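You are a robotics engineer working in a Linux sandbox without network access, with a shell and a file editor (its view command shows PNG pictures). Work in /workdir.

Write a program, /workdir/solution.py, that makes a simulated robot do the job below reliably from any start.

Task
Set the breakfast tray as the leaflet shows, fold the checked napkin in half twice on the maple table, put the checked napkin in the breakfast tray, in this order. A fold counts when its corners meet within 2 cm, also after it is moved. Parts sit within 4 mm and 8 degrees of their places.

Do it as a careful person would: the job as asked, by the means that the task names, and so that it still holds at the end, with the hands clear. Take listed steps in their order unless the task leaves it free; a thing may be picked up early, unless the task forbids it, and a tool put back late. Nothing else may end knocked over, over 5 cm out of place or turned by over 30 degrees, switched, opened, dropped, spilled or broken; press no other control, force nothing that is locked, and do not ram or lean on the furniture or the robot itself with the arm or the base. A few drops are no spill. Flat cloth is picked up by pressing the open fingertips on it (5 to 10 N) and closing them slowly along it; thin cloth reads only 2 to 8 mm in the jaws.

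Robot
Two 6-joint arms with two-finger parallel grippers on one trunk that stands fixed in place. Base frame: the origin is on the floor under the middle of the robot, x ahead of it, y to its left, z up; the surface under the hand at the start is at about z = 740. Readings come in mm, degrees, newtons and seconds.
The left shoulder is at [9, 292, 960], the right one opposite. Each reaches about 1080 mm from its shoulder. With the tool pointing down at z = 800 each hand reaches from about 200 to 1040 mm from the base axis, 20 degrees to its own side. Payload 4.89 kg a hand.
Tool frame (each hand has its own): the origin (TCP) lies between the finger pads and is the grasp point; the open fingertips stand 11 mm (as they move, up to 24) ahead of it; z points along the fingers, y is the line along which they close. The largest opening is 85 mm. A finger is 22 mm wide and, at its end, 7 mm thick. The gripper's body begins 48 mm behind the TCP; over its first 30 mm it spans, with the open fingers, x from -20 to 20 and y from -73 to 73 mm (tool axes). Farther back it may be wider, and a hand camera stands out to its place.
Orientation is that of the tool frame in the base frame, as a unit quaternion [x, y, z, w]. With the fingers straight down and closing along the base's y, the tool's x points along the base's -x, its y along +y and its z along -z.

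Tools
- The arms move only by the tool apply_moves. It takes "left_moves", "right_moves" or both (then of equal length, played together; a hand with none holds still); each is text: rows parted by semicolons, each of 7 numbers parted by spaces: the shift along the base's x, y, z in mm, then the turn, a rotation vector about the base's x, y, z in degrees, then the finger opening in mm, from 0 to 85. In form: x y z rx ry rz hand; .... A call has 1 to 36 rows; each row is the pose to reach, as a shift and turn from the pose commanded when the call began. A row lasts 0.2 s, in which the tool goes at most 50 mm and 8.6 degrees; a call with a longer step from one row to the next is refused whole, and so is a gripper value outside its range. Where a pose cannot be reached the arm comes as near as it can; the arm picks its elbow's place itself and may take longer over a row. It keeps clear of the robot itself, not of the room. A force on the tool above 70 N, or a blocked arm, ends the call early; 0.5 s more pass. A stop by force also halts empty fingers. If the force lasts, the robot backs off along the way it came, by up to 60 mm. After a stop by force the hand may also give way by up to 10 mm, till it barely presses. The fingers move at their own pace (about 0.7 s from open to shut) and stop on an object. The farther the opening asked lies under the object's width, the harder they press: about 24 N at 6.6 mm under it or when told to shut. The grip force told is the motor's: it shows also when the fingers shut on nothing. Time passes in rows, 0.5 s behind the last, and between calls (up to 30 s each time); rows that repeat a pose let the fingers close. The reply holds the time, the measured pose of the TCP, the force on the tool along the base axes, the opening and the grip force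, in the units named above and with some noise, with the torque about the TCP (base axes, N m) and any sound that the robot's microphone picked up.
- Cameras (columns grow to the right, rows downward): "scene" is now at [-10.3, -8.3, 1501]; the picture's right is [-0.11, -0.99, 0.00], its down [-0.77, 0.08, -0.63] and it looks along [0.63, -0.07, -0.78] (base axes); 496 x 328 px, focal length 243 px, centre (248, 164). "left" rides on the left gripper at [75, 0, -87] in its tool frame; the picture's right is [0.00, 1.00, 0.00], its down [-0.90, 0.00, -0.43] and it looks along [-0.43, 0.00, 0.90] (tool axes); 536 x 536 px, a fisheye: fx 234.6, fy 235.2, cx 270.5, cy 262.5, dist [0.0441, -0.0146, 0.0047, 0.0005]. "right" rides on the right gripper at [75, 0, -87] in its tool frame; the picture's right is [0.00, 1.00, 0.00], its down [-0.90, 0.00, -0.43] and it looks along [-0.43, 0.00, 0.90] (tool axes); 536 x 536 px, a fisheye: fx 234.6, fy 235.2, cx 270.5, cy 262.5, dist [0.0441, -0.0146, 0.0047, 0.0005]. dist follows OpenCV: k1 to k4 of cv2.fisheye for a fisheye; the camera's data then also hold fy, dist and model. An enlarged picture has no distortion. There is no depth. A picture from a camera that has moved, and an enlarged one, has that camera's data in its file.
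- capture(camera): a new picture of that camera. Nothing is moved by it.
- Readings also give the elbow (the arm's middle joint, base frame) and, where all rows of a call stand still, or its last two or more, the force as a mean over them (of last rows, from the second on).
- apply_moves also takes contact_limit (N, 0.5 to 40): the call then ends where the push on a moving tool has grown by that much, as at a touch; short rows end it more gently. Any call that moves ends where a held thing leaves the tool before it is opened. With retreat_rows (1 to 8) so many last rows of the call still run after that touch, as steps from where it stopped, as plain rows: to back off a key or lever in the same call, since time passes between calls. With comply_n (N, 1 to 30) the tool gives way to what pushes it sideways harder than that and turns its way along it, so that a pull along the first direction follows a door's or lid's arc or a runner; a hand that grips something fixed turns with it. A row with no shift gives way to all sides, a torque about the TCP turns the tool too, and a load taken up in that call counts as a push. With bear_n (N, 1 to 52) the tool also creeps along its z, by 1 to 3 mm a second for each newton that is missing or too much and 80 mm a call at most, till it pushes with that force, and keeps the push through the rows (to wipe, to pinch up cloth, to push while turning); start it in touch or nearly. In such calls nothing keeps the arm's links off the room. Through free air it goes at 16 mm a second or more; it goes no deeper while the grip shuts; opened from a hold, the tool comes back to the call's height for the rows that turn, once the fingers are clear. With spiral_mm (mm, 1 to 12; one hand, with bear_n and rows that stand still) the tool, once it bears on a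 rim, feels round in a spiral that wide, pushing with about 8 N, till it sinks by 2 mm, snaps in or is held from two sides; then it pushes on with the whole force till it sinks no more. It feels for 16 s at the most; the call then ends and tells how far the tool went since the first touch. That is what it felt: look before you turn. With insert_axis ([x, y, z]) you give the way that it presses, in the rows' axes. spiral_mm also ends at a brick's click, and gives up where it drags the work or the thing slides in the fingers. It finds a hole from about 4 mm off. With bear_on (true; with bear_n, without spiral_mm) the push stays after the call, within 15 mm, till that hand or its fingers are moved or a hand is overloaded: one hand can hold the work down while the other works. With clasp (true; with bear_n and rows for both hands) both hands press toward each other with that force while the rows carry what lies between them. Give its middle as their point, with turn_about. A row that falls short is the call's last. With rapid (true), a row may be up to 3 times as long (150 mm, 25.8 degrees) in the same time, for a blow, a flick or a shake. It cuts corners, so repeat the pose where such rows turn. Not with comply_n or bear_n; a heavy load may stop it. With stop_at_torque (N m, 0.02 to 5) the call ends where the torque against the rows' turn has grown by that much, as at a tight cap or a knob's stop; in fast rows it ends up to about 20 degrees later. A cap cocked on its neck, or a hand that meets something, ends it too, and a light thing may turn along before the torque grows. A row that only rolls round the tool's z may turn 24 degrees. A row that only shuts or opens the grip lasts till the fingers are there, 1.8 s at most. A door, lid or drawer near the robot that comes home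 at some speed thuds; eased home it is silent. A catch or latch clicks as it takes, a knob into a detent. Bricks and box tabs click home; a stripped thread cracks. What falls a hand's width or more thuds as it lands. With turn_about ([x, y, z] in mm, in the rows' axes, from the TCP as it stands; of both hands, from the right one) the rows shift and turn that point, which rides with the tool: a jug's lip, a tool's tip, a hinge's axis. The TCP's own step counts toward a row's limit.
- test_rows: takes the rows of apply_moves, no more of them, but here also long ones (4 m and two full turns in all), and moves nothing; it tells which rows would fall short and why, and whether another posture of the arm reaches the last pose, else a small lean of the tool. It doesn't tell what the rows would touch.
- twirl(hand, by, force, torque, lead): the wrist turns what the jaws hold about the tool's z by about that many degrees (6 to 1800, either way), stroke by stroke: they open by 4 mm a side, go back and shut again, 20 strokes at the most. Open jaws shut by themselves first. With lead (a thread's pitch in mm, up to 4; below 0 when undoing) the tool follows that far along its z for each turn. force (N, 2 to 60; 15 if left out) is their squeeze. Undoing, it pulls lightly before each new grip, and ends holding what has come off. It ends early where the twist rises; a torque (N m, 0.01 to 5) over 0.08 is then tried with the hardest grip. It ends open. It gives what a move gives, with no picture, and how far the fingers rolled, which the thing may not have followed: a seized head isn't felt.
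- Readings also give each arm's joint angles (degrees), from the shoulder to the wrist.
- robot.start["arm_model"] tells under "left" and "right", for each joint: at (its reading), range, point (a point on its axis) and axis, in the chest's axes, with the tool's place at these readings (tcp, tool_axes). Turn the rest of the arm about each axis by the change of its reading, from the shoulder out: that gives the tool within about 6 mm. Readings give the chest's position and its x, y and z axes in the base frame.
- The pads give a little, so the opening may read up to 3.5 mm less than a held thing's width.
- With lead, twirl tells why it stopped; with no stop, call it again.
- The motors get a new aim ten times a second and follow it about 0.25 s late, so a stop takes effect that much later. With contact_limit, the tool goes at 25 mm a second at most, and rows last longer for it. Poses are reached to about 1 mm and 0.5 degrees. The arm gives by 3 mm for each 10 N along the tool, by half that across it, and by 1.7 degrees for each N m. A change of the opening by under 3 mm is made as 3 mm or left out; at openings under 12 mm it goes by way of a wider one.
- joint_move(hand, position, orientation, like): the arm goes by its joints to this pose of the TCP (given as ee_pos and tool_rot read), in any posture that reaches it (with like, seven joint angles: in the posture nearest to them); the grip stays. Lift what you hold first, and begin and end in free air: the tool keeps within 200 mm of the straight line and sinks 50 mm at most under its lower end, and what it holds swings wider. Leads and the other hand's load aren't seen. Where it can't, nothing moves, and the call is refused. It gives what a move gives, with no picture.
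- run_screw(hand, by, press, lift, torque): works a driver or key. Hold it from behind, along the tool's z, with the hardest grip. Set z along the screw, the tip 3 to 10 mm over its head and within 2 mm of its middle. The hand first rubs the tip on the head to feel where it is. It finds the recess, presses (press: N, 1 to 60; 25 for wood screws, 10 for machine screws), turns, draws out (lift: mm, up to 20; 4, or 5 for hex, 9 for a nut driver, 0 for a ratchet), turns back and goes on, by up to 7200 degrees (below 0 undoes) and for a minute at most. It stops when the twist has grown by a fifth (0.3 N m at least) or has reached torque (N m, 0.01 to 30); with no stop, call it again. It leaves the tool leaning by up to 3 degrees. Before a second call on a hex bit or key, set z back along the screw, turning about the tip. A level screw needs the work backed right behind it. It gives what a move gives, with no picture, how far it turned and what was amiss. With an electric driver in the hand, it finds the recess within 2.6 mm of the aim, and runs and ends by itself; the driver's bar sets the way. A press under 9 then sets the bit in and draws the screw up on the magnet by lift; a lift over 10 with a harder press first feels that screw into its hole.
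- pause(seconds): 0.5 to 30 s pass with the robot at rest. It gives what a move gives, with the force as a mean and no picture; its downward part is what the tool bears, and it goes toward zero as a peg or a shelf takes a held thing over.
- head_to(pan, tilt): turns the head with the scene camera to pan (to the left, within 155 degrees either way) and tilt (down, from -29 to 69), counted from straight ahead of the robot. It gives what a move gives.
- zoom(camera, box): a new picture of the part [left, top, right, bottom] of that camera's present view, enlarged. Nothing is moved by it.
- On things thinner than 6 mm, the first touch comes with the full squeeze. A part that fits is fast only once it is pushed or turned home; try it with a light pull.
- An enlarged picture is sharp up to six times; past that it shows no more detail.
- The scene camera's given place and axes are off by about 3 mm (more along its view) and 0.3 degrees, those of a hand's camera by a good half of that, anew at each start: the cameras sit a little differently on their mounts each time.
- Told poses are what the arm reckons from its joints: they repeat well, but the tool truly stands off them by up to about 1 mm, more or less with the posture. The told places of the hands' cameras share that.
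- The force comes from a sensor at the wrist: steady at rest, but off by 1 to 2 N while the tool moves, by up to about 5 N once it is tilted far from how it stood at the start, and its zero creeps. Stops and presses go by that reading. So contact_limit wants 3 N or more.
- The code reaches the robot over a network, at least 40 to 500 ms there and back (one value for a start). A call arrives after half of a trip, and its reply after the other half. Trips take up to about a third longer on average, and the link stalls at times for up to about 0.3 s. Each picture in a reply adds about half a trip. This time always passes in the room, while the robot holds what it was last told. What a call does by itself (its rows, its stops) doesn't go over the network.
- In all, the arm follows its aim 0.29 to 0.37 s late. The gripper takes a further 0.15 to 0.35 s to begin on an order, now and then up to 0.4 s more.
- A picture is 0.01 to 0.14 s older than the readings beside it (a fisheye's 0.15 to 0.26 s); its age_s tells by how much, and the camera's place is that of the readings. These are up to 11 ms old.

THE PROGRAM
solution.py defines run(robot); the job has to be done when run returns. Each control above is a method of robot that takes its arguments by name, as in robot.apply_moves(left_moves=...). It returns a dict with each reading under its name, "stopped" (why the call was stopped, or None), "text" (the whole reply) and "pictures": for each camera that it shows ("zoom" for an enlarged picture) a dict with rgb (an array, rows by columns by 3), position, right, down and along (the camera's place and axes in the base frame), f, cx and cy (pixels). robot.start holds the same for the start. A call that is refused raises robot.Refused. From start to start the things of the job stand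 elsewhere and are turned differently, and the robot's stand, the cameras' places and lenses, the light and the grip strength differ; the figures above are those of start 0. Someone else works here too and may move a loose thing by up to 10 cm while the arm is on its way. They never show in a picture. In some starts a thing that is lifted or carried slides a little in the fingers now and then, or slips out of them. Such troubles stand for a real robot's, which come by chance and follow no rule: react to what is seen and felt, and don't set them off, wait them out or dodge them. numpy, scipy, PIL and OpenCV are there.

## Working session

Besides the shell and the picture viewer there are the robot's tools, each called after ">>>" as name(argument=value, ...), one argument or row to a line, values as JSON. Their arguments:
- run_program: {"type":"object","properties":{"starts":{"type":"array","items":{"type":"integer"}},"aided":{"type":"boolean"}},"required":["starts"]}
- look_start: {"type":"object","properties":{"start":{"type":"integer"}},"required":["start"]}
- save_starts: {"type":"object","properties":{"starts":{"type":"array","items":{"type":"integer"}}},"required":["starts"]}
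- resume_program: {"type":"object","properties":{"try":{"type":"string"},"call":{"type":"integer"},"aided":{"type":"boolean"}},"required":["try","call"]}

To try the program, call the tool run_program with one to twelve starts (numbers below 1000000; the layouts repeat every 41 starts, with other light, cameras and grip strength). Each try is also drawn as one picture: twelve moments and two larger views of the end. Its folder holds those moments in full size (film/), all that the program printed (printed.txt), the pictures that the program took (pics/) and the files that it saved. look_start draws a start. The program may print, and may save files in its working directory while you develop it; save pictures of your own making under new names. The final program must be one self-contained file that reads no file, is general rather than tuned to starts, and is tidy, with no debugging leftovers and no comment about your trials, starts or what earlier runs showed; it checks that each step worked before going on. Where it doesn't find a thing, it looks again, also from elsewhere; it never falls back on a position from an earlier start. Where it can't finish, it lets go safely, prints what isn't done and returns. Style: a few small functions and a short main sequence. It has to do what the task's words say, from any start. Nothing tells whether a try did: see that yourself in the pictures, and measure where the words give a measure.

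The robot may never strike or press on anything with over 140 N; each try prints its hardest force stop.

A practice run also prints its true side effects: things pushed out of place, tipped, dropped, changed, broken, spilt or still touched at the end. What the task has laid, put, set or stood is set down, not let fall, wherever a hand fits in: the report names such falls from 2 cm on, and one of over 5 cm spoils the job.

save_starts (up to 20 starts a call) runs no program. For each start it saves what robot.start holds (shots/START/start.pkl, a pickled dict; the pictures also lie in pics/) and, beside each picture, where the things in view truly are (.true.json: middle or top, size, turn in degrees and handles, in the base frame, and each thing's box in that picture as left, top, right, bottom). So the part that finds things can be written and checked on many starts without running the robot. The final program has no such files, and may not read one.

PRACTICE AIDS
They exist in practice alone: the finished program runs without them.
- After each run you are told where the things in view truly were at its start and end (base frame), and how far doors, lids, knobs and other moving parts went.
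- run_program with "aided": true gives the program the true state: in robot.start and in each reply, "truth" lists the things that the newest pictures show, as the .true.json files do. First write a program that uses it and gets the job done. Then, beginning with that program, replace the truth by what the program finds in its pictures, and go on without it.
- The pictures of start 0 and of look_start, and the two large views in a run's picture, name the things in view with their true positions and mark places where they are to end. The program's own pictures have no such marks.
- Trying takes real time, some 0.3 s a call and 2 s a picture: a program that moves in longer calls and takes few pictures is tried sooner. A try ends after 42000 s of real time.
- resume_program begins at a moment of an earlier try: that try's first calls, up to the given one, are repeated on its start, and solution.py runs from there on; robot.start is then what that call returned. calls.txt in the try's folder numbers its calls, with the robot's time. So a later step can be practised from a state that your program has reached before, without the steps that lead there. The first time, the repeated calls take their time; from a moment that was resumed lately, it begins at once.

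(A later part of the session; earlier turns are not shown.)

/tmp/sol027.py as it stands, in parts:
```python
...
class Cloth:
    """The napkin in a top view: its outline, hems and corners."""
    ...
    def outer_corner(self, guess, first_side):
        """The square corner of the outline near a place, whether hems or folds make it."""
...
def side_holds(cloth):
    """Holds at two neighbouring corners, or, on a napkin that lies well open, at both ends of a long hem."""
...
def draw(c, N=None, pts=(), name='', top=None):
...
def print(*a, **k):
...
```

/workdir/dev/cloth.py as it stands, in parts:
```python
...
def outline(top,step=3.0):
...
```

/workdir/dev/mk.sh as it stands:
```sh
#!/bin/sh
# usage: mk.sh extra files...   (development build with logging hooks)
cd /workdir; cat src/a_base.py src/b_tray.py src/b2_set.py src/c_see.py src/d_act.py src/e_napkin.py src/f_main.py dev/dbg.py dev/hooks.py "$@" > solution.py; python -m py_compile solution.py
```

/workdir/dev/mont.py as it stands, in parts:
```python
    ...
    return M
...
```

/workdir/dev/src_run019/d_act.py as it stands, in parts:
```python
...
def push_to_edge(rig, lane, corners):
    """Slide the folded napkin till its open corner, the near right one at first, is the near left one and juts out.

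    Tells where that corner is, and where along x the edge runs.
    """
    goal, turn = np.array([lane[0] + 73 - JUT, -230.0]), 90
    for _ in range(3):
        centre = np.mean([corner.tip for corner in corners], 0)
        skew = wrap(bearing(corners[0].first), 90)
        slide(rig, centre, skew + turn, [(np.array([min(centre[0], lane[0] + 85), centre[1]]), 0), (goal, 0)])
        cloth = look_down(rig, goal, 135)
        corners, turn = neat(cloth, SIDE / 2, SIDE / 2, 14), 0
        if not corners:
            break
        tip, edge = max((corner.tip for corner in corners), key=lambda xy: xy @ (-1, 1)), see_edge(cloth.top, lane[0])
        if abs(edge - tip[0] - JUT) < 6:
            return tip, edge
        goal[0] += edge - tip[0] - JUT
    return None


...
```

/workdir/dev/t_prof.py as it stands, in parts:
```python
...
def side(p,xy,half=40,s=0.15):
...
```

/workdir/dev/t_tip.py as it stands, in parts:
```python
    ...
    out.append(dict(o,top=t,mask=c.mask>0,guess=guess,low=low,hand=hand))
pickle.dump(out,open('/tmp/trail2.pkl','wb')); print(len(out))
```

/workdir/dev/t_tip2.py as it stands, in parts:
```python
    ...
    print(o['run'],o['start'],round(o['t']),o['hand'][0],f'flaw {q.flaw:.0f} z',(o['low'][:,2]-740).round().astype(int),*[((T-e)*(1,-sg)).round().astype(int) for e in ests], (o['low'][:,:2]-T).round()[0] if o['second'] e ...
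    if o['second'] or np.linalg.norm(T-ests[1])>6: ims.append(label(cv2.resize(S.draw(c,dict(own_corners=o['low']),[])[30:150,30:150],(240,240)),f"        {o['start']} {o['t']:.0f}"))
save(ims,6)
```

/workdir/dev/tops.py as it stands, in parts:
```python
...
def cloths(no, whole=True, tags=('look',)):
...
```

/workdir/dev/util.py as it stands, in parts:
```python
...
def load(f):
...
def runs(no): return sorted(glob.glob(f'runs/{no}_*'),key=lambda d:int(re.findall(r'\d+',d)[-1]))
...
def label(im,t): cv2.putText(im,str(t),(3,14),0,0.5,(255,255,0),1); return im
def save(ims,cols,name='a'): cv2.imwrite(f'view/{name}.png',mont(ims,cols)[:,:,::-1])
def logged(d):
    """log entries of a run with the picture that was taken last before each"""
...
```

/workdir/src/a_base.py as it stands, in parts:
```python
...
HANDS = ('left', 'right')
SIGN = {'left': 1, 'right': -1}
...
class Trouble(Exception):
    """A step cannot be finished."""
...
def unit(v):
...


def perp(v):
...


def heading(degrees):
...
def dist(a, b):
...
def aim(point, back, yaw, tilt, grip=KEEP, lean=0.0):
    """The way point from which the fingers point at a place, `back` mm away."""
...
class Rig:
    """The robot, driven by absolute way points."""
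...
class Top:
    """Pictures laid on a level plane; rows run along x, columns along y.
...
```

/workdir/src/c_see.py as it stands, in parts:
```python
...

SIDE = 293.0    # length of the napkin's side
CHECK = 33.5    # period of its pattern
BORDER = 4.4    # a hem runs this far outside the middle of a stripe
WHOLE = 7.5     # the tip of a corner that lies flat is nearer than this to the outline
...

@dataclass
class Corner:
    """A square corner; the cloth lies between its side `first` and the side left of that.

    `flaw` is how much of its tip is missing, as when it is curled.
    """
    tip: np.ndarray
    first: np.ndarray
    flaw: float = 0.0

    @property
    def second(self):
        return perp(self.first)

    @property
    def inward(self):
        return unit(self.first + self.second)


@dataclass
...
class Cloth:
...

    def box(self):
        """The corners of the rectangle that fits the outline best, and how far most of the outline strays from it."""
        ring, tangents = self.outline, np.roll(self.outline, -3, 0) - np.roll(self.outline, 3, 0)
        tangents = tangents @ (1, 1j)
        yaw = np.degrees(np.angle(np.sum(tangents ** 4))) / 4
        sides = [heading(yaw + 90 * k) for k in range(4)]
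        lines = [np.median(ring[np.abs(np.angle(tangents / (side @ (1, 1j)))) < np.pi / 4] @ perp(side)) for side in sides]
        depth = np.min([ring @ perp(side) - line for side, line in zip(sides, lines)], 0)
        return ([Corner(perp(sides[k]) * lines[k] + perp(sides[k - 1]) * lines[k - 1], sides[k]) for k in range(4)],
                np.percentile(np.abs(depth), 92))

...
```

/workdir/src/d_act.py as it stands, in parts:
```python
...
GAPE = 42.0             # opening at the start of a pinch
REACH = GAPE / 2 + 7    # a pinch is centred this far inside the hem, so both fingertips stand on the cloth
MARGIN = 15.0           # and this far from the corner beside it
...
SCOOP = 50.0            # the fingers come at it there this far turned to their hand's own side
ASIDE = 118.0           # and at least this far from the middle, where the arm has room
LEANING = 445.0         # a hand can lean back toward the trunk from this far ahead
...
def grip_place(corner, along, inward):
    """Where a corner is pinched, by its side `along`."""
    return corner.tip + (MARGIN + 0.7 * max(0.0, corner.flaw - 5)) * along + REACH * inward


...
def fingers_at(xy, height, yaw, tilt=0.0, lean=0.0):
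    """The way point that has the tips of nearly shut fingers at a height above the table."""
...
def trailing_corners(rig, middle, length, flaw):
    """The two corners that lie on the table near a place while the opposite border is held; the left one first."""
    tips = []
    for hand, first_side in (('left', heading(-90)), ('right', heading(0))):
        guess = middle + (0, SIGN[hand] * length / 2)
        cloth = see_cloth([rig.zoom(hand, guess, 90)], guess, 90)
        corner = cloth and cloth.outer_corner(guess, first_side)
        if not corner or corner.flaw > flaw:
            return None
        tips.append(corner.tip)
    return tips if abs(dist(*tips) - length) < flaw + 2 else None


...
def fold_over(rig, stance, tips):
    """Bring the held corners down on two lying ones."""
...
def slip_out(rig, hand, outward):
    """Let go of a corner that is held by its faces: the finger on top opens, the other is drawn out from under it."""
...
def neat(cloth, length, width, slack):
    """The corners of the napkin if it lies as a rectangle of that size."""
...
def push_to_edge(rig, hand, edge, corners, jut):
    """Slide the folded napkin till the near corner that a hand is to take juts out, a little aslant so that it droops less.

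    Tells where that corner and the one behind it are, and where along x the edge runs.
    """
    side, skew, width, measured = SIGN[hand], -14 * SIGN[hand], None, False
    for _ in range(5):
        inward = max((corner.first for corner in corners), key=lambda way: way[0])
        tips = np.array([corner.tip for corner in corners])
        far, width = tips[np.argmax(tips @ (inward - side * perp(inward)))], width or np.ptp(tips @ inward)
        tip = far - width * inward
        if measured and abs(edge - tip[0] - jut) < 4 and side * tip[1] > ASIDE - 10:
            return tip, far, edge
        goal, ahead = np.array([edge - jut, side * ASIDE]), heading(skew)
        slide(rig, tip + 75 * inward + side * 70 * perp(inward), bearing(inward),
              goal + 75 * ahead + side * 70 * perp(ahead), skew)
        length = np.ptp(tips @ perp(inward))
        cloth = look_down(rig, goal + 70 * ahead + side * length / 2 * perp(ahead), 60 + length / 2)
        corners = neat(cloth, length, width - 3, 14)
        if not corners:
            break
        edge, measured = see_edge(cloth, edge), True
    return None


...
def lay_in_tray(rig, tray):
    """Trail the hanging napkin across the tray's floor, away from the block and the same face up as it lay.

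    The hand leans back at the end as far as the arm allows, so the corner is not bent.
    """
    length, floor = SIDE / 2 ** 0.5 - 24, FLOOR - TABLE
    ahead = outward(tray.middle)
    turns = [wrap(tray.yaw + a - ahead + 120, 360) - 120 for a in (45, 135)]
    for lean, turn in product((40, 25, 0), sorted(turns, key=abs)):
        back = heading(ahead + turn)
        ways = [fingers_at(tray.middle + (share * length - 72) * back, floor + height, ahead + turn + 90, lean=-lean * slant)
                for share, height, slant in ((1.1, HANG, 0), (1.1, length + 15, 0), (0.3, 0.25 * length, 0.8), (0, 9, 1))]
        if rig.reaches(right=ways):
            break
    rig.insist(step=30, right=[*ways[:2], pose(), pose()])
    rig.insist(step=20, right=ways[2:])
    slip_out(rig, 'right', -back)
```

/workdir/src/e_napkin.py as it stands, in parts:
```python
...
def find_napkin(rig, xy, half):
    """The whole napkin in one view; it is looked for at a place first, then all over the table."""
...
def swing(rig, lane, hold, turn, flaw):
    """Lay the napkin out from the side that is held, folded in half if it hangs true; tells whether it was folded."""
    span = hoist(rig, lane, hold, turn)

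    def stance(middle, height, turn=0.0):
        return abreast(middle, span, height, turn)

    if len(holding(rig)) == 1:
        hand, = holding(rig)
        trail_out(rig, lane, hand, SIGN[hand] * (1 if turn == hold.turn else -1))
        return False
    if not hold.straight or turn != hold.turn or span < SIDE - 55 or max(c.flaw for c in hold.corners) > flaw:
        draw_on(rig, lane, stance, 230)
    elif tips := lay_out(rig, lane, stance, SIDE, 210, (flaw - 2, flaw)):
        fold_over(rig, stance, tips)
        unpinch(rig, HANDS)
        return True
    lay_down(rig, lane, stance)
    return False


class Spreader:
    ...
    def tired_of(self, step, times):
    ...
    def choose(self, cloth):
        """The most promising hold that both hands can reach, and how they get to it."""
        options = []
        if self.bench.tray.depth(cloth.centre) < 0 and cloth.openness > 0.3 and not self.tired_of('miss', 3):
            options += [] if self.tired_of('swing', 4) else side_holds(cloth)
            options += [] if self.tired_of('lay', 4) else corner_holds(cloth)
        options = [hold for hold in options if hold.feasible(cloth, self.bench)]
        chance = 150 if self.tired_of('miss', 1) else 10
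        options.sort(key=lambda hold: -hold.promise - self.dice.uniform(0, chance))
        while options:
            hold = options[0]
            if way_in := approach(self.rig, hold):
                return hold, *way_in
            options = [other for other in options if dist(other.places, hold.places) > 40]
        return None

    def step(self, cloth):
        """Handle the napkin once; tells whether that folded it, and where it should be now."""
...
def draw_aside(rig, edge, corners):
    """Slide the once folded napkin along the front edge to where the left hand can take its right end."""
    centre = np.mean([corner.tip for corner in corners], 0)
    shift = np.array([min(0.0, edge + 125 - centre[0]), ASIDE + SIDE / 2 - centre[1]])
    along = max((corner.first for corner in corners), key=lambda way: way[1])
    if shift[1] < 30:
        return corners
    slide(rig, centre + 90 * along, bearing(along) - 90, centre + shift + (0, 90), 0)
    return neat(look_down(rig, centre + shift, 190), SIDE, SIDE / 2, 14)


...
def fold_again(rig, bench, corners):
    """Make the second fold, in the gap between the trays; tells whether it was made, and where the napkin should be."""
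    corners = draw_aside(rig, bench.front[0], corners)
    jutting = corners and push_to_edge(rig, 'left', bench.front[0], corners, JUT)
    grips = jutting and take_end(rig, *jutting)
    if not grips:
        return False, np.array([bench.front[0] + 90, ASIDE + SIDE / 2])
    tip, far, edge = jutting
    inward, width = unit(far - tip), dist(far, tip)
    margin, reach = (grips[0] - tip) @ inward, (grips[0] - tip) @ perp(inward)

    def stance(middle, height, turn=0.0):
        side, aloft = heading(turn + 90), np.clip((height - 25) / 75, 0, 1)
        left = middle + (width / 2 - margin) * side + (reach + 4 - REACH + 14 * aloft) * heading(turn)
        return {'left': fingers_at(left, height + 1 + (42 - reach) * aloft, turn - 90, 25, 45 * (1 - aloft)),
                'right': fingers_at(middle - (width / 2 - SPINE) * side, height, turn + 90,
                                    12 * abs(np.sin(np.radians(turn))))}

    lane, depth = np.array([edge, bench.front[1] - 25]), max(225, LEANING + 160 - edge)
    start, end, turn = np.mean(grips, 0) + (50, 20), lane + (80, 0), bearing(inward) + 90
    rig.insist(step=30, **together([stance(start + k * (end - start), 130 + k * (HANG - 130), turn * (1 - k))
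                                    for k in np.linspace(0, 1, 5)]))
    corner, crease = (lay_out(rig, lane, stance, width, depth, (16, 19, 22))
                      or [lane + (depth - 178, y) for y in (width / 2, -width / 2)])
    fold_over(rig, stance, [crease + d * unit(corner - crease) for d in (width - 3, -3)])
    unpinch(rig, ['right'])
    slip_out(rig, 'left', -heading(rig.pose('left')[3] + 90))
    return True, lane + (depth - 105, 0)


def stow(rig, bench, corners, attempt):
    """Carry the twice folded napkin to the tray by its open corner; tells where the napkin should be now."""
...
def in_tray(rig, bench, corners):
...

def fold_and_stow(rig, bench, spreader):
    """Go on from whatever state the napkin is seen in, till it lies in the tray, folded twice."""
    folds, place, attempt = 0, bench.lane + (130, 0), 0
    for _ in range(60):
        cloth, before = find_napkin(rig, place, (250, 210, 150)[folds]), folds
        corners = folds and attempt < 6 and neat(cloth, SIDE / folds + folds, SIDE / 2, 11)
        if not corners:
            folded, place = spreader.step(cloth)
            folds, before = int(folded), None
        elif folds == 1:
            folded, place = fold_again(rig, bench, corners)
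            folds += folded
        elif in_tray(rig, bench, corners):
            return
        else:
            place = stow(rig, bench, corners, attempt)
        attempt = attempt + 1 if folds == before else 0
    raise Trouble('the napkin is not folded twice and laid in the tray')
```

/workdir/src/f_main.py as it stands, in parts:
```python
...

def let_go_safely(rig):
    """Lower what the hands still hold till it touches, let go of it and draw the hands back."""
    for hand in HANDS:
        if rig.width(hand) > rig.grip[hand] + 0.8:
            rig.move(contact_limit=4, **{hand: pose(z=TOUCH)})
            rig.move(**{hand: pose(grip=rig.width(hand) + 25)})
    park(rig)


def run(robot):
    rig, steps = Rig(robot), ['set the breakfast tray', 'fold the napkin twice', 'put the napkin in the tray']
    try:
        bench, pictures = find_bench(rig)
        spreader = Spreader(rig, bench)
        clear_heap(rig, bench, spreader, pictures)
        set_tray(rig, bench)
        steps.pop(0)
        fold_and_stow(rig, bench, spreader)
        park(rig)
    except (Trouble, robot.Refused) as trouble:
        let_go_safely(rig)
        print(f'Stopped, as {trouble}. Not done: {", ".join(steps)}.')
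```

```bash
cd /workdir && cat > dev/t_fold2.py <<'EOF'
import sys; sys.path.insert(0,'dev'); sys.path.insert(0,'.')
from util import *; import solution as S
from scipy.spatial.transform import Rotation
D=pickle.load(open('/tmp/trail2.pkl','rb'))
def cloth(o):
    top=S.Top.__new__(S.Top); top.__dict__.update({k:(v.astype(np.float32) if isinstance(v,np.ndarray) and v.dtype==np.float16 else v) for k,v in o['top'].items()})
    return S.Cloth(top,o['mask'])
def vertex(c,q):
    near=c.outline[np.linalg.norm(c.outline-q.tip,axis=1)<40]; return near[np.argmin(near@q.inward)]-2.5*q.inward
f=lambda v:str(np.round(v).astype(int).tolist()).replace(' ','')
for d in runs('027'):
    L=logged(d)
    for k,l in enumerate(L):
        if l['tag']=='held' and (l['pose']['left'][4]>20)==(sys.argv[1]=='2'):
            h=L[k-1]; O={o['hand']:o for o in D if o['run']=='027' and o['start']==l['start'] and abs(o['t']-h['t'])<0.1}
            if len(O)<2: print(l['start'],'no views'); continue
            Q={}
            for hand,o in O.items():
                c=cloth(o); q=c.outer_corner(o['guess'],S.heading(-90 if hand=='left' else 0)); Q[hand]=(q.tip,vertex(c,q),q.flaw)
            C0=np.array(h['N']['own_corners']); low=np.argsort(C0[:,2])[:2]; hi=np.argsort(C0[:,2])[2:]
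            tips={hd:S.aim(l['pose'][hd][:3],-24.5,*l['pose'][hd][3:5],lean=l['pose'][hd][5])[:2] for hd in S.HANDS}
            end=next(x for x in L[k:] if x['tag'] in ('check','look')); C1=np.array(end['N']['own_corners'])
            if sys.argv[1]=='2':
                T=C0[low,:2].mean(0)
                print(l['start'],'low',f(C0[low,:2]-T),'open virt',f(Q['left'][0]-T),'vert',f(Q['left'][1]-T),'crease virt',f(Q['right'][0]-T),'vert',f(Q['right'][1]-T),'F',f(tips['left']-T),'Fr',f(tips['right']-T),'| top-F',f(C1[hi,:2]-tips['left']),'low moved',f(C1[low,:2].mean(0)-T),'top-low',f(C1[hi,:2].mean(0)-C1[low,:2].mean(0)))
            else:
                out=str(l['start'])
                for hd in S.HANDS:
                    i=low[np.argmax(S.SIGN[hd]*C0[low,1])]; j=hi[np.argmax(S.SIGN[hd]*C0[hi,1])]; T=C0[i,:2]
                    out+=f" | {hd[0]} flaw {Q[hd][2]:.0f} virt {f(Q[hd][0]-T)} vert {f(Q[hd][1]-T)} F {f(tips[hd]-T)} top-F {f(C1[j,:2]-tips[hd])} lowmv {f(C1[i,:2]-T)} gap {f(C1[j]-C1[i])}"
                print(out)
EOF
sh dev/mk.sh; python dev/t_fold2.py 2; python dev/t_fold2.py 1
```

```text
0 low [[0,9],[0,-9]] open virt [-3,12] vert [1,11] crease virt [0,-135] vert [-2,-134] F [20,3] Fr [27,-130] | top-F [[-23,7],[-20,9]] low moved [4,4] top-low [-4,6]
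1 low [[-1,1],[1,-1]] open virt [1,0] vert [1,-1] crease virt [-2,-137] vert [-3,-141] F [23,-2] Fr [26,-133] | top-F [[-19,13],[-21,9]] low moved [2,4] top-low [0,5]
5 low [[2,8],[-2,-8]] open virt [-10,7] vert [4,8] crease virt [2,-137] vert [0,-136] F [10,6] Fr [25,-129] | top-F [[-22,-9],[-19,-1]] low moved [0,3] top-low [-10,-2]
7 low [[-2,0],[2,0]] open virt [-6,-7] vert [-8,-10] crease virt [-3,-128] vert [-9,-121] F [12,14] Fr [22,-124] | top-F [[-12,11],[-18,8]] low moved [-2,4] top-low [-1,20]
10 low [[-2,4],[2,-4]] open virt [-11,-14] vert [-10,-15] crease virt [1,-138] vert [2,-137] F [10,3] Fr [27,-132] | top-F [[-18,3],[-13,3]] low moved [-2,4] top-low [-3,1]
13 low [[-5,-4],[5,4]] open virt [-3,4] vert [-3,-4] crease virt [-12,-140] vert [-12,-138] F [21,-3] Fr [13,-137] | top-F [[-22,12],[-21,13]] low moved [0,4] top-low [-1,6]
16 low [[1,1],[-1,-1]] open virt [3,-3] vert [-1,-4] crease virt [-7,-145] vert [-6,-146] F [25,-7] Fr [18,-141] | top-F [[-17,8],[-18,9]] low moved [2,5] top-low [6,-4]
20 low [[-26,-62],[26,62]] open virt [12,73] vert [13,61] crease virt [-5,-138] vert [-9,-133] F [49,54] Fr [52,-79] | top-F [[91,-158],[-17,7]] low moved [0,-1] top-low [86,-20]
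22 low [[0,2],[0,-2]] open virt [-2,1] vert [-4,-6] crease virt [3,-142] vert [-1,-140] F [20,-3] Fr [28,-135] | top-F [[-4,-8],[-24,4]] low moved [6,4] top-low [0,-10]
25 low [[-4,-3],[4,3]] open virt [-9,-2] vert [-8,-6] crease virt [-10,-140] vert [-10,-138] F [12,2] Fr [17,-135] | top-F [[-22,2],[-22,5]] low moved [-1,2] top-low [-10,4]
29 low [[2,6],[-2,-6]] open virt [2,16] vert [0,8] crease virt [-10,-133] vert [-15,-129] F [23,1] Fr [19,-130] | top-F [[-19,10],[-26,10]] low moved [6,4] top-low [-5,6]
0 | l flaw 14 virt [-15,3] vert [-2,1] F [12,-11] top-F [-28,13] lowmv [1,2] gap [-17,0,0] | r flaw 3 virt [-4,3] vert [-3,1] F [23,16] top-F [-28,-16] lowmv [-3,-1] gap [-2,1,3]
1 | l flaw 2 virt [3,-1] vert [2,-1] F [29,-14] top-F [-30,15] lowmv [-2,0] gap [1,1,0] | r flaw 5 virt [-5,0] vert [-1,-2] F [24,12] top-F [-25,-15] lowmv [1,-3] gap [-2,0,0]
5 | l flaw 10 virt [-9,1] vert [-2,-1] F [17,-7] top-F [-26,12] lowmv [4,7] gap [-13,-2,0] | r flaw 4 virt [0,0] vert [1,0] F [24,11] top-F [-28,-17] lowmv [-3,-1] gap [-1,-5,5]
7 | l flaw 5 virt [-4,-1] vert [-1,-2] F [23,-11] top-F [-29,15] lowmv [-1,2] gap [-5,2,2] | r flaw 2 virt [4,5] vert [4,3] F [30,15] top-F [-29,-14] lowmv [0,0] gap [1,1,1]
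10 | l flaw 3 virt [-2,1] vert [-1,1] F [26,-5] top-F [-31,11] lowmv [0,0] gap [-5,6,1] | r flaw 10 virt [-5,-3] vert [0,2] F [20,7] top-F [25,-7] lowmv [1,-6] gap [44,6,1]
10 | l flaw 11 virt [-19,8] vert [-11,7] F [9,-3] top-F [-25,17] lowmv [-23,7] gap [7,7,-8] | r flaw 5 virt [-3,0] vert [-1,2] F [24,14] top-F [-29,-15] lowmv [-9,-1] gap [4,0,1]
13 | l flaw 9 virt [-20,9] vert [-13,8] F [6,-4] top-F [-26,14] lowmv [-13,19] gap [-7,-9,-1] | r flaw 9 virt [1,0] vert [9,0] F [27,16] top-F [-28,-17] lowmv [-2,1] gap [1,-2,0]
16 | l flaw 3 virt [0,-2] vert [3,1] F [27,-10] top-F [-28,16] lowmv [-3,2] gap [2,4,2] | r flaw 2 virt [2,-1] vert [0,0] F [27,10] top-F [-27,-11] lowmv [3,0] gap [-3,-1,1]
20 | l flaw 1 virt [2,2] vert [0,3] F [27,-9] top-F [-17,0] lowmv [-8,0] gap [18,-9,0] | r flaw 9 virt [-7,-2] vert [0,-1] F [16,11] top-F [-26,-16] lowmv [6,-7] gap [-16,2,0]
22 | l flaw 12 virt [-3,8] vert [5,2] F [24,-8] top-F [-30,12] lowmv [-2,6] gap [-4,-2,4] | r flaw 6 virt [-8,1] vert [-3,0] F [19,16] top-F [-13,-3] lowmv [-8,-4] gap [14,17,6]
25 | l flaw 2 virt [-2,-2] vert [-1,1] F [25,-16] top-F [-1,15] lowmv [9,5] gap [15,-6,0] | r flaw 1 virt [-2,2] vert [-2,1] F [25,20] top-F [-29,-17] lowmv [1,1] gap [-5,2,2]
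29 | l flaw 2 virt [3,2] vert [0,3] F [29,-14] top-F [-36,10] lowmv [-5,3] gap [-2,-7,2] | r flaw 1 virt [-1,1] vert [-3,2] F [27,13] top-F [-30,-10] lowmv [4,0] gap [-7,3,2]
29 | l flaw 2 virt [7,6] vert [2,5] F [33,-11] top-F [-39,1] lowmv [-2,5] gap [-4,-15,0] | r flaw 3 virt [-1,-2] vert [-2,-1] F [27,13] top-F [-31,-7] lowmv [2,0] gap [-6,6,0]
29 | l flaw 3 virt [-3,1] vert [-2,1] F [23,-9] top-F [-23,14] lowmv [8,5] gap [-8,0,0] | r flaw 5 virt [-7,1] vert [-5,1] F [21,11] top-F [-30,-12] lowmv [-10,-2] gap [1,1,1]
33 | l flaw 2 virt [3,0] vert [0,0] F [28,-18] top-F [-33,8] lowmv [-7,1] gap [2,-11,-1] | r flaw 9 virt [-7,1] vert [0,-1] F [19,10] top-F [-5,-15] lowmv [11,-7] gap [3,2,1]
33 | l flaw 7 virt [-3,1] vert [-1,-4] F [22,-15] top-F [-32,14] lowmv [-2,3] gap [-8,-4,0] | r flaw 6 virt [-3,-3] vert [1,-2] F [21,12] top-F [12,3] lowmv [12,-4] gap [21,19,10]
```

```bash
cd /workdir && cat dev/tops.py dev/mkcache.py dev/t_curl2.py | head -80
```

```text
import sys; sys.path.insert(0,'dev'); sys.path.insert(0,'.')
from util import *; import solution as S
def cloths(no, whole=True, tags=('look',)):
    for e in pickle.load(open(f'/tmp/tops_{no}.pkl','rb')):
        if e['tag'] not in tags: continue
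        top=S.Top.__new__(S.Top); top.__dict__.update({k:(v.astype(np.float32) if isinstance(v,np.ndarray) and v.dtype==np.float16 else v) for k,v in e['top'].items()})
        c=S.Cloth(top,e['mask'])
        if whole and np.abs(c.outline-e['centre']).max()>e['half']-6: continue
        yield e,c
def bench_of(start):
    S.TRUTH.clear()
    for t in json.load(open(f"shots/{start}/pics/000_scene.true.json"))['things']: S.TRUTH[t['name']+('_top' if 'top' in t else '')]=t
    return S.true_bench()
import sys; sys.path.insert(0,'dev'); from cache_views import *
# usage: mkcache.py RUN : tops and masks of all looks -> /tmp/tops_RUN.pkl
out=[]
for d,l,P,c,half in looks(sys.argv[1]):
    top=S.Top(P,c,half); m=S.cloth_mask(top)
    if m is None or m.sum()<1500: continue
    t=dict(top.__dict__); t['rgb']=t['rgb'].astype(np.uint8)
    for k in('light','red','yellow'): t[k]=t[k].astype(np.float16)
    out.append(dict(start=d.split('start')[1],view=l['view'],tag=l['tag'],N=l['N'],top=t,mask=m,half=half,centre=c))
pickle.dump(out,open(f'/tmp/tops_{sys.argv[1]}.pkl','wb')); print(len(out))
import sys; sys.path.insert(0,'dev'); sys.path.insert(0,'.')
from util import *; import solution as S
# usage: t_curl2.py RUN start:idx ... : history of one corner over the looks
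no=sys.argv[1]; rows=[]
def crop(pictures,xy,C,t,half=45,z=742):
    top=S.Top(pictures,xy,half,z,0.5); im=top.rgb.copy(); im=np.clip(im*(215/max(1,np.percentile(im,97))),0,255).astype(np.uint8)
    e=top.eye
    for j,c in enumerate(C):
        q=e[:2]+(c[:2]-e[:2])*(e[2]-z)/(e[2]-c[2]); q=(q-top.origin)/top.scale
        if np.abs(q).max()<1000: cv2.circle(im,(int(q[1]),int(q[0])),3,[(255,0,0),(0,200,0),(0,0,255),(255,0,255)][j],-1)
    return label(im[::-1,::-1].copy(),t)
ims=[]
for a in sys.argv[2:]:
    s,i,t1=a.split(':'); i=int(i); d=f'runs/{no}_start{s}'; L=logged(d); P=pics(d); row=[]; last=None
    for l in L:
        if l['tag'] in('look','check') and l['t']<=float(t1):
            C=np.array(l['N']['own_corners'])
            if last is not None and np.abs(C-last).max()<3: continue
            last=C; row.append(crop([load(f) for f in P[l['npics']-4:l['npics']]],C[i,:2],C,f"{s} t{l['t']:.0f} z{C[i,2]-740:.0f}"))
    row=row[-8:]; ims+=row+[np.zeros_like(row[0])]*(8-len(row))
save(ims,8)
```

```bash
cd /workdir && cat > dev/t_held.py <<'EOF'
import sys; sys.path.insert(0,'dev'); sys.path.insert(0,'.')
from tops import *
f=lambda v:str(np.round(v).astype(int).tolist()).replace(' ','')
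def vertex(c,q):
    near=c.outline[np.linalg.norm(c.outline-q.tip,axis=1)<40]; return near[np.argmin(near@q.inward)]-2.5*q.inward
V={(int(e['start']),e['view']):(e,c) for e,c in cloths('027',False)}
ims=[]
for d in runs('027'):
    L=logged(d)
    for k,l in enumerate(L):
        if l['tag']=='held' and l['pose']['left'][4]<20:
            lk=[x for x in L[:k] if x['tag']=='look'][-1]; e,c=V[l['start'],lk['view']]
            H=sorted([h for h in S.side_holds(c) if h.straight],key=lambda h:-h.promise)
            if not H: print(l['start'],'no hold'); continue
            h=H[0]; C0=np.array(e['N']['own_corners']); end=next(x for x in L[k:] if x['tag'] in ('check','look')); C1=np.array(end['N']['own_corners']); CH=np.array(l['N']['own_corners'])
            tips={hd:S.aim(l['pose'][hd][:3],-24.5,*l['pose'][hd][3:5],lean=l['pose'][hd][5])[:2] for hd in S.HANDS}
            for hd,p,w,q,sg in zip(S.HANDS,h.places,h.directions,h.corners,(1,-1)):
                j=np.argmin(np.linalg.norm(C0[:,:2]-q.tip,axis=1)); B=np.array([-S.perp(w),-sg*w])
                print(f"{l['start']:2d} {l['t']:.0f} {hd[0]} flaw {q.flaw:2.0f} virt",f(B@(q.tip-p)),'vert',f(B@(vertex(c,q)-p)),'true',f(B@(C0[j,:2]-p)),f'z{C0[j,2]-740:.0f}','| held',f((CH[j,:2]-tips[hd])*(-1,sg)),'end',f((C1[j,:2]-tips[hd])*(-1,sg)),f'z{C1[j,2]-740:.0f}','w',l['w'][hd])
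                if q.flaw>6:
                    im=S.draw(c,e['N'],[p-21*S.perp(w),p+21*S.perp(w)]); n=im.shape[0]; cell=n-1-((p-c.top.origin)/c.top.scale).astype(int)
                    im=np.pad(im,((70,70),(70,70),(0,0)))[cell[0]:cell[0]+140,cell[1]:cell[1]+140]; ims.append(label(cv2.resize(im,(280,280)),f"{l['start']} {l['t']:.0f} {hd[0]}"))
save(ims,5)
EOF
python dev/t_held.py
```

```text
 0 576 l flaw  2 virt [28,15] vert [28,16] true [28,12] z1 | held [11,11] end [28,13] z1 w 2.0
 0 576 r flaw  2 virt [28,15] vert [29,15] true [25,18] z3 | held [12,16] end [28,16] z4 w 2.0
 1 414 l flaw  3 virt [28,15] vert [27,16] true [27,17] z1 | held [13,17] end [30,15] z2 w 2.1
 1 414 r flaw  4 virt [28,15] vert [27,14] true [26,12] z12 | held [11,15] end [25,15] z1 w 2.1
 5 533 l flaw  3 virt [28,15] vert [26,16] true [25,16] z1 | held [13,14] end [26,12] z1 w 1.9
 5 533 r flaw  6 virt [28,16] vert [24,15] true [23,16] z6 | held [12,16] end [28,17] z6 w 1.9
 7 334 l flaw  5 virt [28,15] vert [26,13] true [29,15] z1 | held [13,15] end [29,15] z3 w 2.1
 7 334 r flaw  2 virt [28,15] vert [29,15] true [31,14] z2 | held [11,15] end [29,14] z2 w 2.1
10 439 l flaw  3 virt [28,15] vert [27,17] true [27,15] z1 | held [12,16] end [31,11] z2 w 2.0
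10 439 r flaw  3 virt [28,15] vert [32,12] true [5,13] z1 | held [-18,7] end [-25,7] z2 w 2.0
10 660 l flaw  7 virt [28,16] vert [25,13] true [26,11] z1 | held [9,16] end [25,17] z3 w 2.0
10 660 r flaw  4 virt [28,15] vert [28,13] true [29,13] z1 | held [13,15] end [29,15] z2 w 2.0
13 539 l flaw  4 virt [28,15] vert [27,13] true [27,13] z1 | held [10,15] end [26,14] z6 w 1.9
13 539 r flaw  2 virt [28,15] vert [28,15] true [27,16] z1 | held [11,15] end [28,17] z1 w 1.9
16 447 l flaw  5 virt [28,15] vert [25,15] true [24,17] z1 | held [11,15] end [28,16] z3 w 1.9
16 447 r flaw  5 virt [28,15] vert [28,13] true [26,10] z1 | held [10,11] end [27,11] z2 w 1.9
20 357 l flaw  3 virt [28,15] vert [30,14] true [24,17] z1 | held [-3,4] end [17,0] z1 w 1.9
20 357 r flaw  3 virt [28,15] vert [27,16] true [24,14] z4 | held [12,16] end [26,16] z1 w 1.9
22 504 l flaw  4 virt [28,15] vert [25,16] true [25,14] z1 | held [12,13] end [30,12] z5 w 1.9
22 504 r flaw 10 virt [28,19] vert [27,10] true [10,4] z7 | held [7,2] end [13,3] z7 w 1.9
25 327 l flaw 10 virt [28,18] vert [23,13] true [23,12] z1 | held [0,12] end [1,15] z2 w 2.5
25 327 r flaw  1 virt [28,15] vert [28,16] true [23,18] z11 | held [13,18] end [29,17] z3 w 2.0
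29 352 l flaw  5 virt [28,15] vert [29,10] true [30,9] z1 | held [20,0] end [36,10] z3 w 1.9
29 352 r flaw  1 virt [28,15] vert [30,16] true [32,18] z3 | held [13,15] end [30,10] z3 w 1.9
29 391 l flaw  5 virt [28,15] vert [29,10] true [30,9] z1 | held [5,12] end [39,1] z1 w 1.9
29 391 r flaw  1 virt [28,15] vert [30,16] true [32,18] z3 | held [9,14] end [31,7] z1 w 1.9
29 553 l flaw  2 virt [28,15] vert [27,17] true [28,13] z1 | held [12,15] end [23,14] z1 w 1.9
29 553 r flaw  4 virt [28,15] vert [26,15] true [26,18] z1 | held [13,15] end [30,12] z4 w 2.5
33 370 l flaw  5 virt [28,15] vert [28,12] true [30,14] z4 | held [15,12] end [33,8] z2 w 1.5
33 370 r flaw  2 virt [28,15] vert [28,15] true [27,13] z3 | held [2,16] end [5,15] z2 w 1.5
33 680 l flaw  1 virt [28,15] vert [29,16] true [28,19] z1 | held [12,17] end [32,14] z1 w 2.0
33 680 r flaw 13 virt [28,21] vert [20,13] true [15,8] z7 | held [0,-11] end [-12,-3] z13 w 2.0
```

View /workdir/view/a.png

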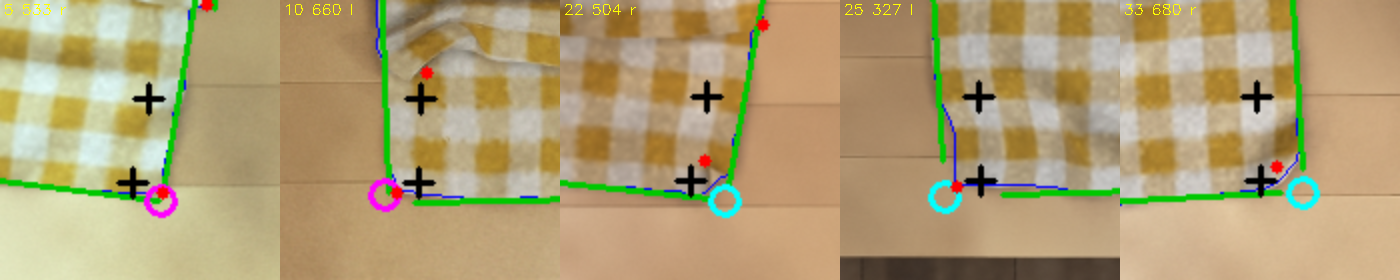

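```bash
cd /workdir && cat > dev/t_shear.py <<'EOF'
import sys; sys.path.insert(0,'dev'); sys.path.insert(0,'.')
from util import *; import solution as S
# per second fold: (fold-1 top minus bottom) for the pair that is scooped and the pair that trails; components (away from crease, toward own end)
f=lambda v:str(np.round(v).astype(int).tolist()).replace(' ','').ljust(9)
for no in sys.argv[1:]:
  for d in runs(no):
    L=logged(d); H=[k for k,l in enumerate(L) if l['tag']=='held']
    for k in H:
        if L[k]['pose']['left'][4]<20: continue
        k1=[j for j in H if j<k and L[j]['pose']['left'][4]<20][-1]
        C=lambda j:np.array(L[j]['N']['own_corners'])
        c=C(k1-1); low=np.argsort(c[:,2])[:2]; hi=np.argsort(c[:,2])[2:]
        pair={sg:(hi[np.argmax(sg*c[hi,1])],low[np.argmax(sg*c[low,1])]) for sg in (1,-1)}   # 1 = left pair (trails), -1 = right pair (scooped)
        g=lambda j,sg:(C(j)[pair[sg][0]]-C(j)[pair[sg][1]])[:2]
        sc=[j for j in range(k1,k) if L[j]['tag']=='scooped'][-1]
        end=next((j for j in range(k,len(L)) if L[j]['tag'] in('check','look')),k); last=max(j for j in range(len(L)) if L[j]['tag'] in('check','look'))
        T=lambda v:np.array([v[1],-v[0]])
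        allg=lambda j:max(S.dist(a,b) for a in C(j) for b in C(j))
        print(f"{L[k]['start']:2d} trail: fold1",f(g(k1+1,1)*(-1,1)),'edge',f(g(sc-1,1)*(-1,1)),'lying',f(T(g(k-1,1))),'end',f(T(g(end,1))),'| held: fold1',f(g(k1+1,-1)*(-1,-1)),'edge',f(g(sc-1,-1)*(-1,-1)),'aloft',f(T(g(k-1,-1))*(1,-1)),'end',f(T(g(end,-1))),'| centres',f(T((C(end)[list(pair[-1])].mean(0)-C(end)[list(pair[1])].mean(0))[:2])),f'max {allg(end):.0f} last {allg(last):.0f}')
EOF
python dev/t_shear.py 027
```

```text
 0 trail: fold1 [17,0]    edge [16,3]    lying [18,1]    end [17,-2]   | held: fold1 [2,-1]    edge [4,-1]    aloft [3,0]     end [2,-3]    | centres [6,4]     max 18 last 19
 1 trail: fold1 [-1,1]    edge [-1,0]    lying [-2,-2]   end [-2,-1]   | held: fold1 [2,0]     edge [13,0]    aloft [6,0]     end [4,-2]    | centres [5,0]     max 9 last 17
 5 trail: fold1 [13,-2]   edge [14,2]    lying [15,-4]   end [15,-8]   | held: fold1 [1,5]     edge [5,4]     aloft [2,1]     end [8,-3]    | centres [-2,10]   max 21 last 17
 7 trail: fold1 [5,2]     edge [5,1]     lying [-1,4]    end [-2,2]    | held: fold1 [-1,-1]   edge [1,-4]    aloft [3,0]     end [3,-6]    | centres [20,1]    max 23 last 25
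10 trail: fold1 [-7,7]    edge [-8,6]    lying [7,3]     end [6,-5]    | held: fold1 [-4,0]    edge [-3,0]    aloft [0,1]     end [0,-5]    | centres [1,3]     max 10 last 13
13 trail: fold1 [7,-9]    edge [9,-6]    lying [9,-10]   end [8,-11]   | held: fold1 [-1,2]    edge [3,1]     aloft [-1,1]    end [1,-1]    | centres [6,1]     max 14 last 12
16 trail: fold1 [-2,4]    edge [-3,3]    lying [2,-2]    end [2,-2]    | held: fold1 [3,1]     edge [4,-1]    aloft [2,1]     end [1,1]     | centres [-4,-6]   max 8 last 12
20 trail: fold1 [-18,-9]  edge [-15,-12] lying [124,-53] end [126,-51] | held: fold1 [16,-2]   edge [13,-8]   aloft [169,60]  end [165,108] | centres [-20,-86] max 201 last 339
22 trail: fold1 [4,-2]    edge [4,-2]    lying [3,-1]    end [1,-3]    | held: fold1 [-14,-17] edge [-14,-13] aloft [-13,0]   end [-12,-20] | centres [-10,0]   max 25 last 23
25 trail: fold1 [-15,-6]  edge [-13,-7]  lying [6,-7]    end [6,-7]    | held: fold1 [5,-2]    edge [4,-3]    aloft [4,1]     end [3,0]     | centres [4,10]    max 13 last 11
29 trail: fold1 [8,0]     edge [10,0]    lying [13,-4]   end [12,-7]   | held: fold1 [-1,-1]   edge [-1,-2]   aloft [-1,1]    end [0,-7]    | centres [6,5]     max 14 last 13
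```

```bash
cd /workdir && python - <<'EOF'
def edit(p, *pairs):
    s=open(p).read()
    for a,b in pairs:
        assert s.count(a)==1, (p,a,s.count(a))
        s=s.replace(a,b)
    open(p,'w').write(s)
edit('src/c_see.py',
('''    @property
    def inward(self):
        return unit(self.first + self.second)
''','''    @property
    def inward(self):
        return unit(self.first + self.second)

    @property
    def lack(self):
        """How far its tip has drawn back along either side."""
        return 0.7 * max(0.0, self.flaw - 5)
'''),
('''    def box(self):''','''    def vertex(self, corner):
        """The outline's own tip at a corner; a raised hem, which shifts the corner's sides, does not mislead it."""
        spread = np.linalg.norm(self.outline - corner.tip, axis=1)
        return self.outline[np.argmin(self.outline @ corner.inward + 10 * np.maximum(spread - 40, 0))] - 2.5 * corner.inward

    def box(self):'''),
('''SIDE = 293.0    # length of the napkin's side
''','''SIDE = 293.0    # length of the napkin's side
HALF = 142.5    # its width when folded; the crease takes up a little
'''))
edit('src/d_act.py',
('REACH = GAPE / 2 + 7 ','REACH = GAPE / 2 + 9 '),
('return corner.tip + (MARGIN + 0.7 * max(0.0, corner.flaw - 5)) * along + REACH * inward',
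 'return corner.tip + (MARGIN + corner.lack) * along + (REACH + min(corner.lack, 4)) * inward'),
('        tips.append(corner.tip)\n','        tips.append(np.array([cloth.vertex(corner)[0], corner.tip[1]]))\n'),
('''        back = heading(ahead + turn)
        ways = [fingers_at(tray.middle + (share * length - 72) * back, floor + height, ahead + turn + 90, lean=-lean * slant)
''','''        back, yaw = heading(ahead + turn), ahead + turn + 90 - ASKEW
        ways = [fingers_at(tray.middle + (share * length - 72) * back, floor + height, yaw, lean=-lean * slant)
'''),
("    slip_out(rig, 'right', -back)","    slip_out(rig, 'right', heading(yaw + 90))"),
('''ASIDE = 118.0 ''','''ASKEW = 14.0            # the napkin lies this far turned the other way, so it droops less
ASIDE = 118.0 '''),
("SIGN[hand], -14 * SIGN[hand], None, False","SIGN[hand], -ASKEW * SIGN[hand], None, False"),
('juts out, a little aslant so that it droops less.','juts out.'),
)
edit('src/e_napkin.py',
('''        fold_over(rig, stance, tips)
''','''        fold_over(rig, stance, [tip + 2 * corner.lack * np.array([-1, SIGN[hand]])
                                for hand, tip, corner in zip(HANDS, tips, hold.corners)])
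'''),
("[] if self.tired_of('swing', 4) else side_holds(cloth)","[] if self.tired_of('swing', 4) or cloth.openness < 0.45 else side_holds(cloth)"),
("190), SIDE, SIDE / 2, 14)","190), SIDE, HALF, 15)"),
('''    fold_over(rig, stance, [crease + d * unit(corner - crease) for d in (width - 3, -3)])
''','''    across = unit(corner - crease)
    goal = corner + 0.7 * (HALF - 5 - dist(corner, crease)) * across
    fold_over(rig, stance, [goal, goal - width * across])
'''),
('''def fold_and_stow(rig, bench, spreader):
    """Go on from whatever state the napkin is seen in, till it lies in the tray, folded twice."""
    folds, place, attempt = 0, bench.lane + (130, 0), 0
    for _ in range(60):
        cloth, before = find_napkin(rig, place, (250, 210, 150)[folds]), folds
        corners = folds and attempt < 6 and neat(cloth, SIDE / folds + folds, SIDE / 2, 11)
        if not corners:
            folded, place = spreader.step(cloth)
            folds, before = int(folded), None
        elif folds == 1:
            folded, place = fold_again(rig, bench, corners)
            folds += folded
        elif in_tray(rig, bench, corners):
            return
        else:
            place = stow(rig, bench, corners, attempt)
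        attempt = attempt + 1 if folds == before else 0
    raise Trouble('the napkin is not folded twice and laid in the tray')
''','''def fold_and_stow(rig, bench, spreader, progress):
    """Go on from whatever state the napkin is seen in, till it lies in the tray, folded twice."""
    place, attempt = bench.lane + (130, 0), 0
    for _ in range(60):
        folds = progress.folds
        cloth = find_napkin(rig, place, (250, 210, 150)[folds])
        corners = folds and attempt < 6 and neat(cloth, SIDE / folds + folds, HALF, 13)
        if not corners:
            progress.folds = 0
            progress.folds, place = spreader.step(cloth)
        elif folds == 1:
            folded, place = fold_again(rig, bench, corners)
            progress.folds += folded
        elif in_tray(rig, bench, corners):
            return
        else:
            place = stow(rig, bench, corners, attempt)
        attempt = attempt + 1 if corners and progress.folds == folds else 0
    raise Trouble('the napkin does not yield to the hands')
'''))
edit('src/f_main.py',
('''def let_go_safely(rig):''','''@dataclass
class Progress:
    tray_set: bool = False
    folds: int = 0

    def steps_left(self):
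        steps = 'set the breakfast tray', 'fold the napkin twice', 'put the napkin in the tray'
        return steps[self.tray_set + (self.folds == 2):]


def let_go_safely(rig):'''),
("    rig, steps = Rig(robot), ['set the breakfast tray', 'fold the napkin twice', 'put the napkin in the tray']\n","    rig, progress = Rig(robot), Progress()\n"),
("        steps.pop(0)\n        fold_and_stow(rig, bench, spreader)\n","        progress.tray_set = True\n        fold_and_stow(rig, bench, spreader, progress)\n"),
('", ".join(steps)','", ".join(progress.steps_left())'))
EOF
cat dev/dry.py dev/fake2.py | head -120; grep -h "slipped\|STOWED" runs/027_start{1,5,13}/log.txt | cut -c1-250
```

```text
"""dry run of the single napkin steps on a kinematic stand-in, with drawn views"""
import sys,os,tempfile,importlib.util,numpy as np
sys.path.insert(0,'/workdir/dev'); from fake import *
spec=importlib.util.spec_from_file_location('sol','/workdir/solution.py'); m=importlib.util.module_from_spec(spec); spec.loader.exec_module(m)
os.chdir(tempfile.mkdtemp()); f=Fake(int(sys.argv[1])); rig=m.Rig(m.Spy(f)); bench=m.true_bench(); e=bench.front[0]; y=bench.lane[1]
m.TRUTH['checked napkin']['own_corners']=[[e+45,y-70,741]]*4; m.Spy.keep=lambda s,r: None; m.see_edge=lambda c,g: g
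cur=[None]; f.scene=lambda s,c: cur[0]; sp=m.Spreader(rig,bench)
def see(p,xy,half=250): cur[0]=p; return m.look_down(rig,np.array(xy,float),half)
print('side'); print(sp.step(see(square((e+190,y),0),(e+130,y))),sp.history)
for yaw in (20,50,-30):
    print('corner'); sp.history=['swing']*4; print(sp.step(see(square((e+170,y),yaw,(200,234)),(e+130,y))),sp.history)
print('trail'); sp.history=['miss']*3; print(sp.step(see(square((e+170,y),yaw,(200,234)),(e+130,y))),sp.history)
lane2=np.array([e,-m.ASIDE-m.SIDE/4]); c=see(square((e+120,265),0,(146,293)),(e+130,265)); C=m.neat(c,293,146,11)
m.push_to_edge=lambda rig,hand,edge,corners,jut: (np.array([e-24,m.SIGN[hand]*118.]),np.array([e-24,m.SIGN[hand]*118.])+146*m.heading(-14*m.SIGN[hand]),e)
cur[0]=square((e+250,bench.front[1]-25),0,(293,146)); print('fold2',m.fold_again(rig,bench,C))
cur[0]=square(bench.tray.middle,20,(146,146)); print('stow',m.stow(rig,bench,C,3))
print(open('log.txt').read()[:2500])
"""dry run of the tray code with perception replaced by the truth"""
import sys; sys.path.insert(0,'/workdir/dev')
from fake import *
spec=importlib.util.spec_from_file_location('sol','/workdir/solution.py'); m=importlib.util.module_from_spec(spec); spec.loader.exec_module(m)
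for n in map(int,sys.argv[1:]):
    os.chdir(tempfile.mkdtemp()); f=Fake(n); T=f.start['truth']; am=f.apply_moves; m.RIG.clear(); m.TRUTH.clear()
    def apply_moves(**k):
        r=am(**k); w=r['right_gripper_width']-4; r['right_gripper_width']=w+4.5 if round(w,1) in (43.5,35.5,24.5) else w; return r
    f.apply_moves=apply_moves
    P={k:[np.array([*t['centre'][:2],m.FLOOR]) for t in T if t['name']==v] for k,v in m.NAME.items()}
    def see_parts(p,kind,foot,radius,scale=0.5):
        if radius<100: return [np.array(foot,float)]
        return list(P[kind.name])
    pk=m.pick_up
    def pick_up(rig,kind,foot,*a):
        P[kind.name]=[q for q in P[kind.name] if m.dist(q[:2],foot[:2])>5]; return pk(rig,kind,foot,*a)
    D=np.random.default_rng(n); cnt=[0]
    def see_egg(p,g,rim): cnt[0]+=1; return (np.array(g),m.heading(D.uniform(0,360))*[30,10,3][(cnt[0]-1)%3])
    keep=m.see_parts,m.see_hole,m.see_egg,m.find_bench,m.pick_up
    m.see_parts,m.see_hole,m.see_egg,m.find_bench,m.pick_up=see_parts,lambda p,k,xy,r:np.array(xy),see_egg,lambda rig:(m.park(rig),(m.true_bench(),0))[1],pick_up
    m.run(f); m.pick_up=pk; print(n,open('log.txt').read()[-(2500 if len(sys.argv)==2 else 26):].strip())
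 slipped [2, 9, 6, 2, 7, 4] [[-21,7,1],[-20,5,1],[-19,13,5],[-21,9,1]] out [-1.    0.01]
 slipped [1, 17, 14, 6, 17, 6] [[-19,1,7],[-19,1,6],[-25,12,18],[-23,5,6]] out [-0.98  0.17]
check v17 call 364 t 550 real 4609 open 0.27 top 20 [1, 17, 14, 6, 17, 6] a 0.27 box [149, 153] stray 2 [[2,-4,7],[2,-4,6],[-4,7,18],[-2,0,6]] TRAY AGAIN STOWED off [-22.  16.]
 slipped [8, 18, 17, 9, 21, 12] [[-22,-9,7],[-14,-11,6],[-6,4,1],[-19,-1,11]] out [-1.   -0.08]
 slipped [8, 17, 10, 12, 17, 16] [[-20,-13,9],[-14,-8,8],[-27,3,10],[-28,-6,15]] out [-0.92 -0.4 ]
check v20 call 404 t 696 real 6201 open 0.25 top 38 [8, 17, 10, 12, 17, 16] a 0.26 box [147, 150] stray 3 [[2,-7,9],[8,-2,8],[-5,9,10],[-6,0,15]] TRAY AGAIN STOWED off [-17. -24.]
 slipped [4, 7, 14, 10, 7, 12] [[-22,12,1],[-21,13,5],[-15,11,1],[-26,3,1]] out [-1.    0.07]
 slipped [4, 4, 12, 10, 4, 12] [[-15,21,7],[-12,22,10],[-11,22,6],[-16,11,6]] out [-0.64  0.77]
check v19 call 399 t 702 real 5643 open 0.26 top 23 [4, 4, 12, 10, 4, 12] a 0.27 box [151, 151] stray 2 [[-2,2,7],[2,3,10],[2,3,6],[-2,-8,6]] TRAY AGAIN STOWED off [-24.  18.]
```

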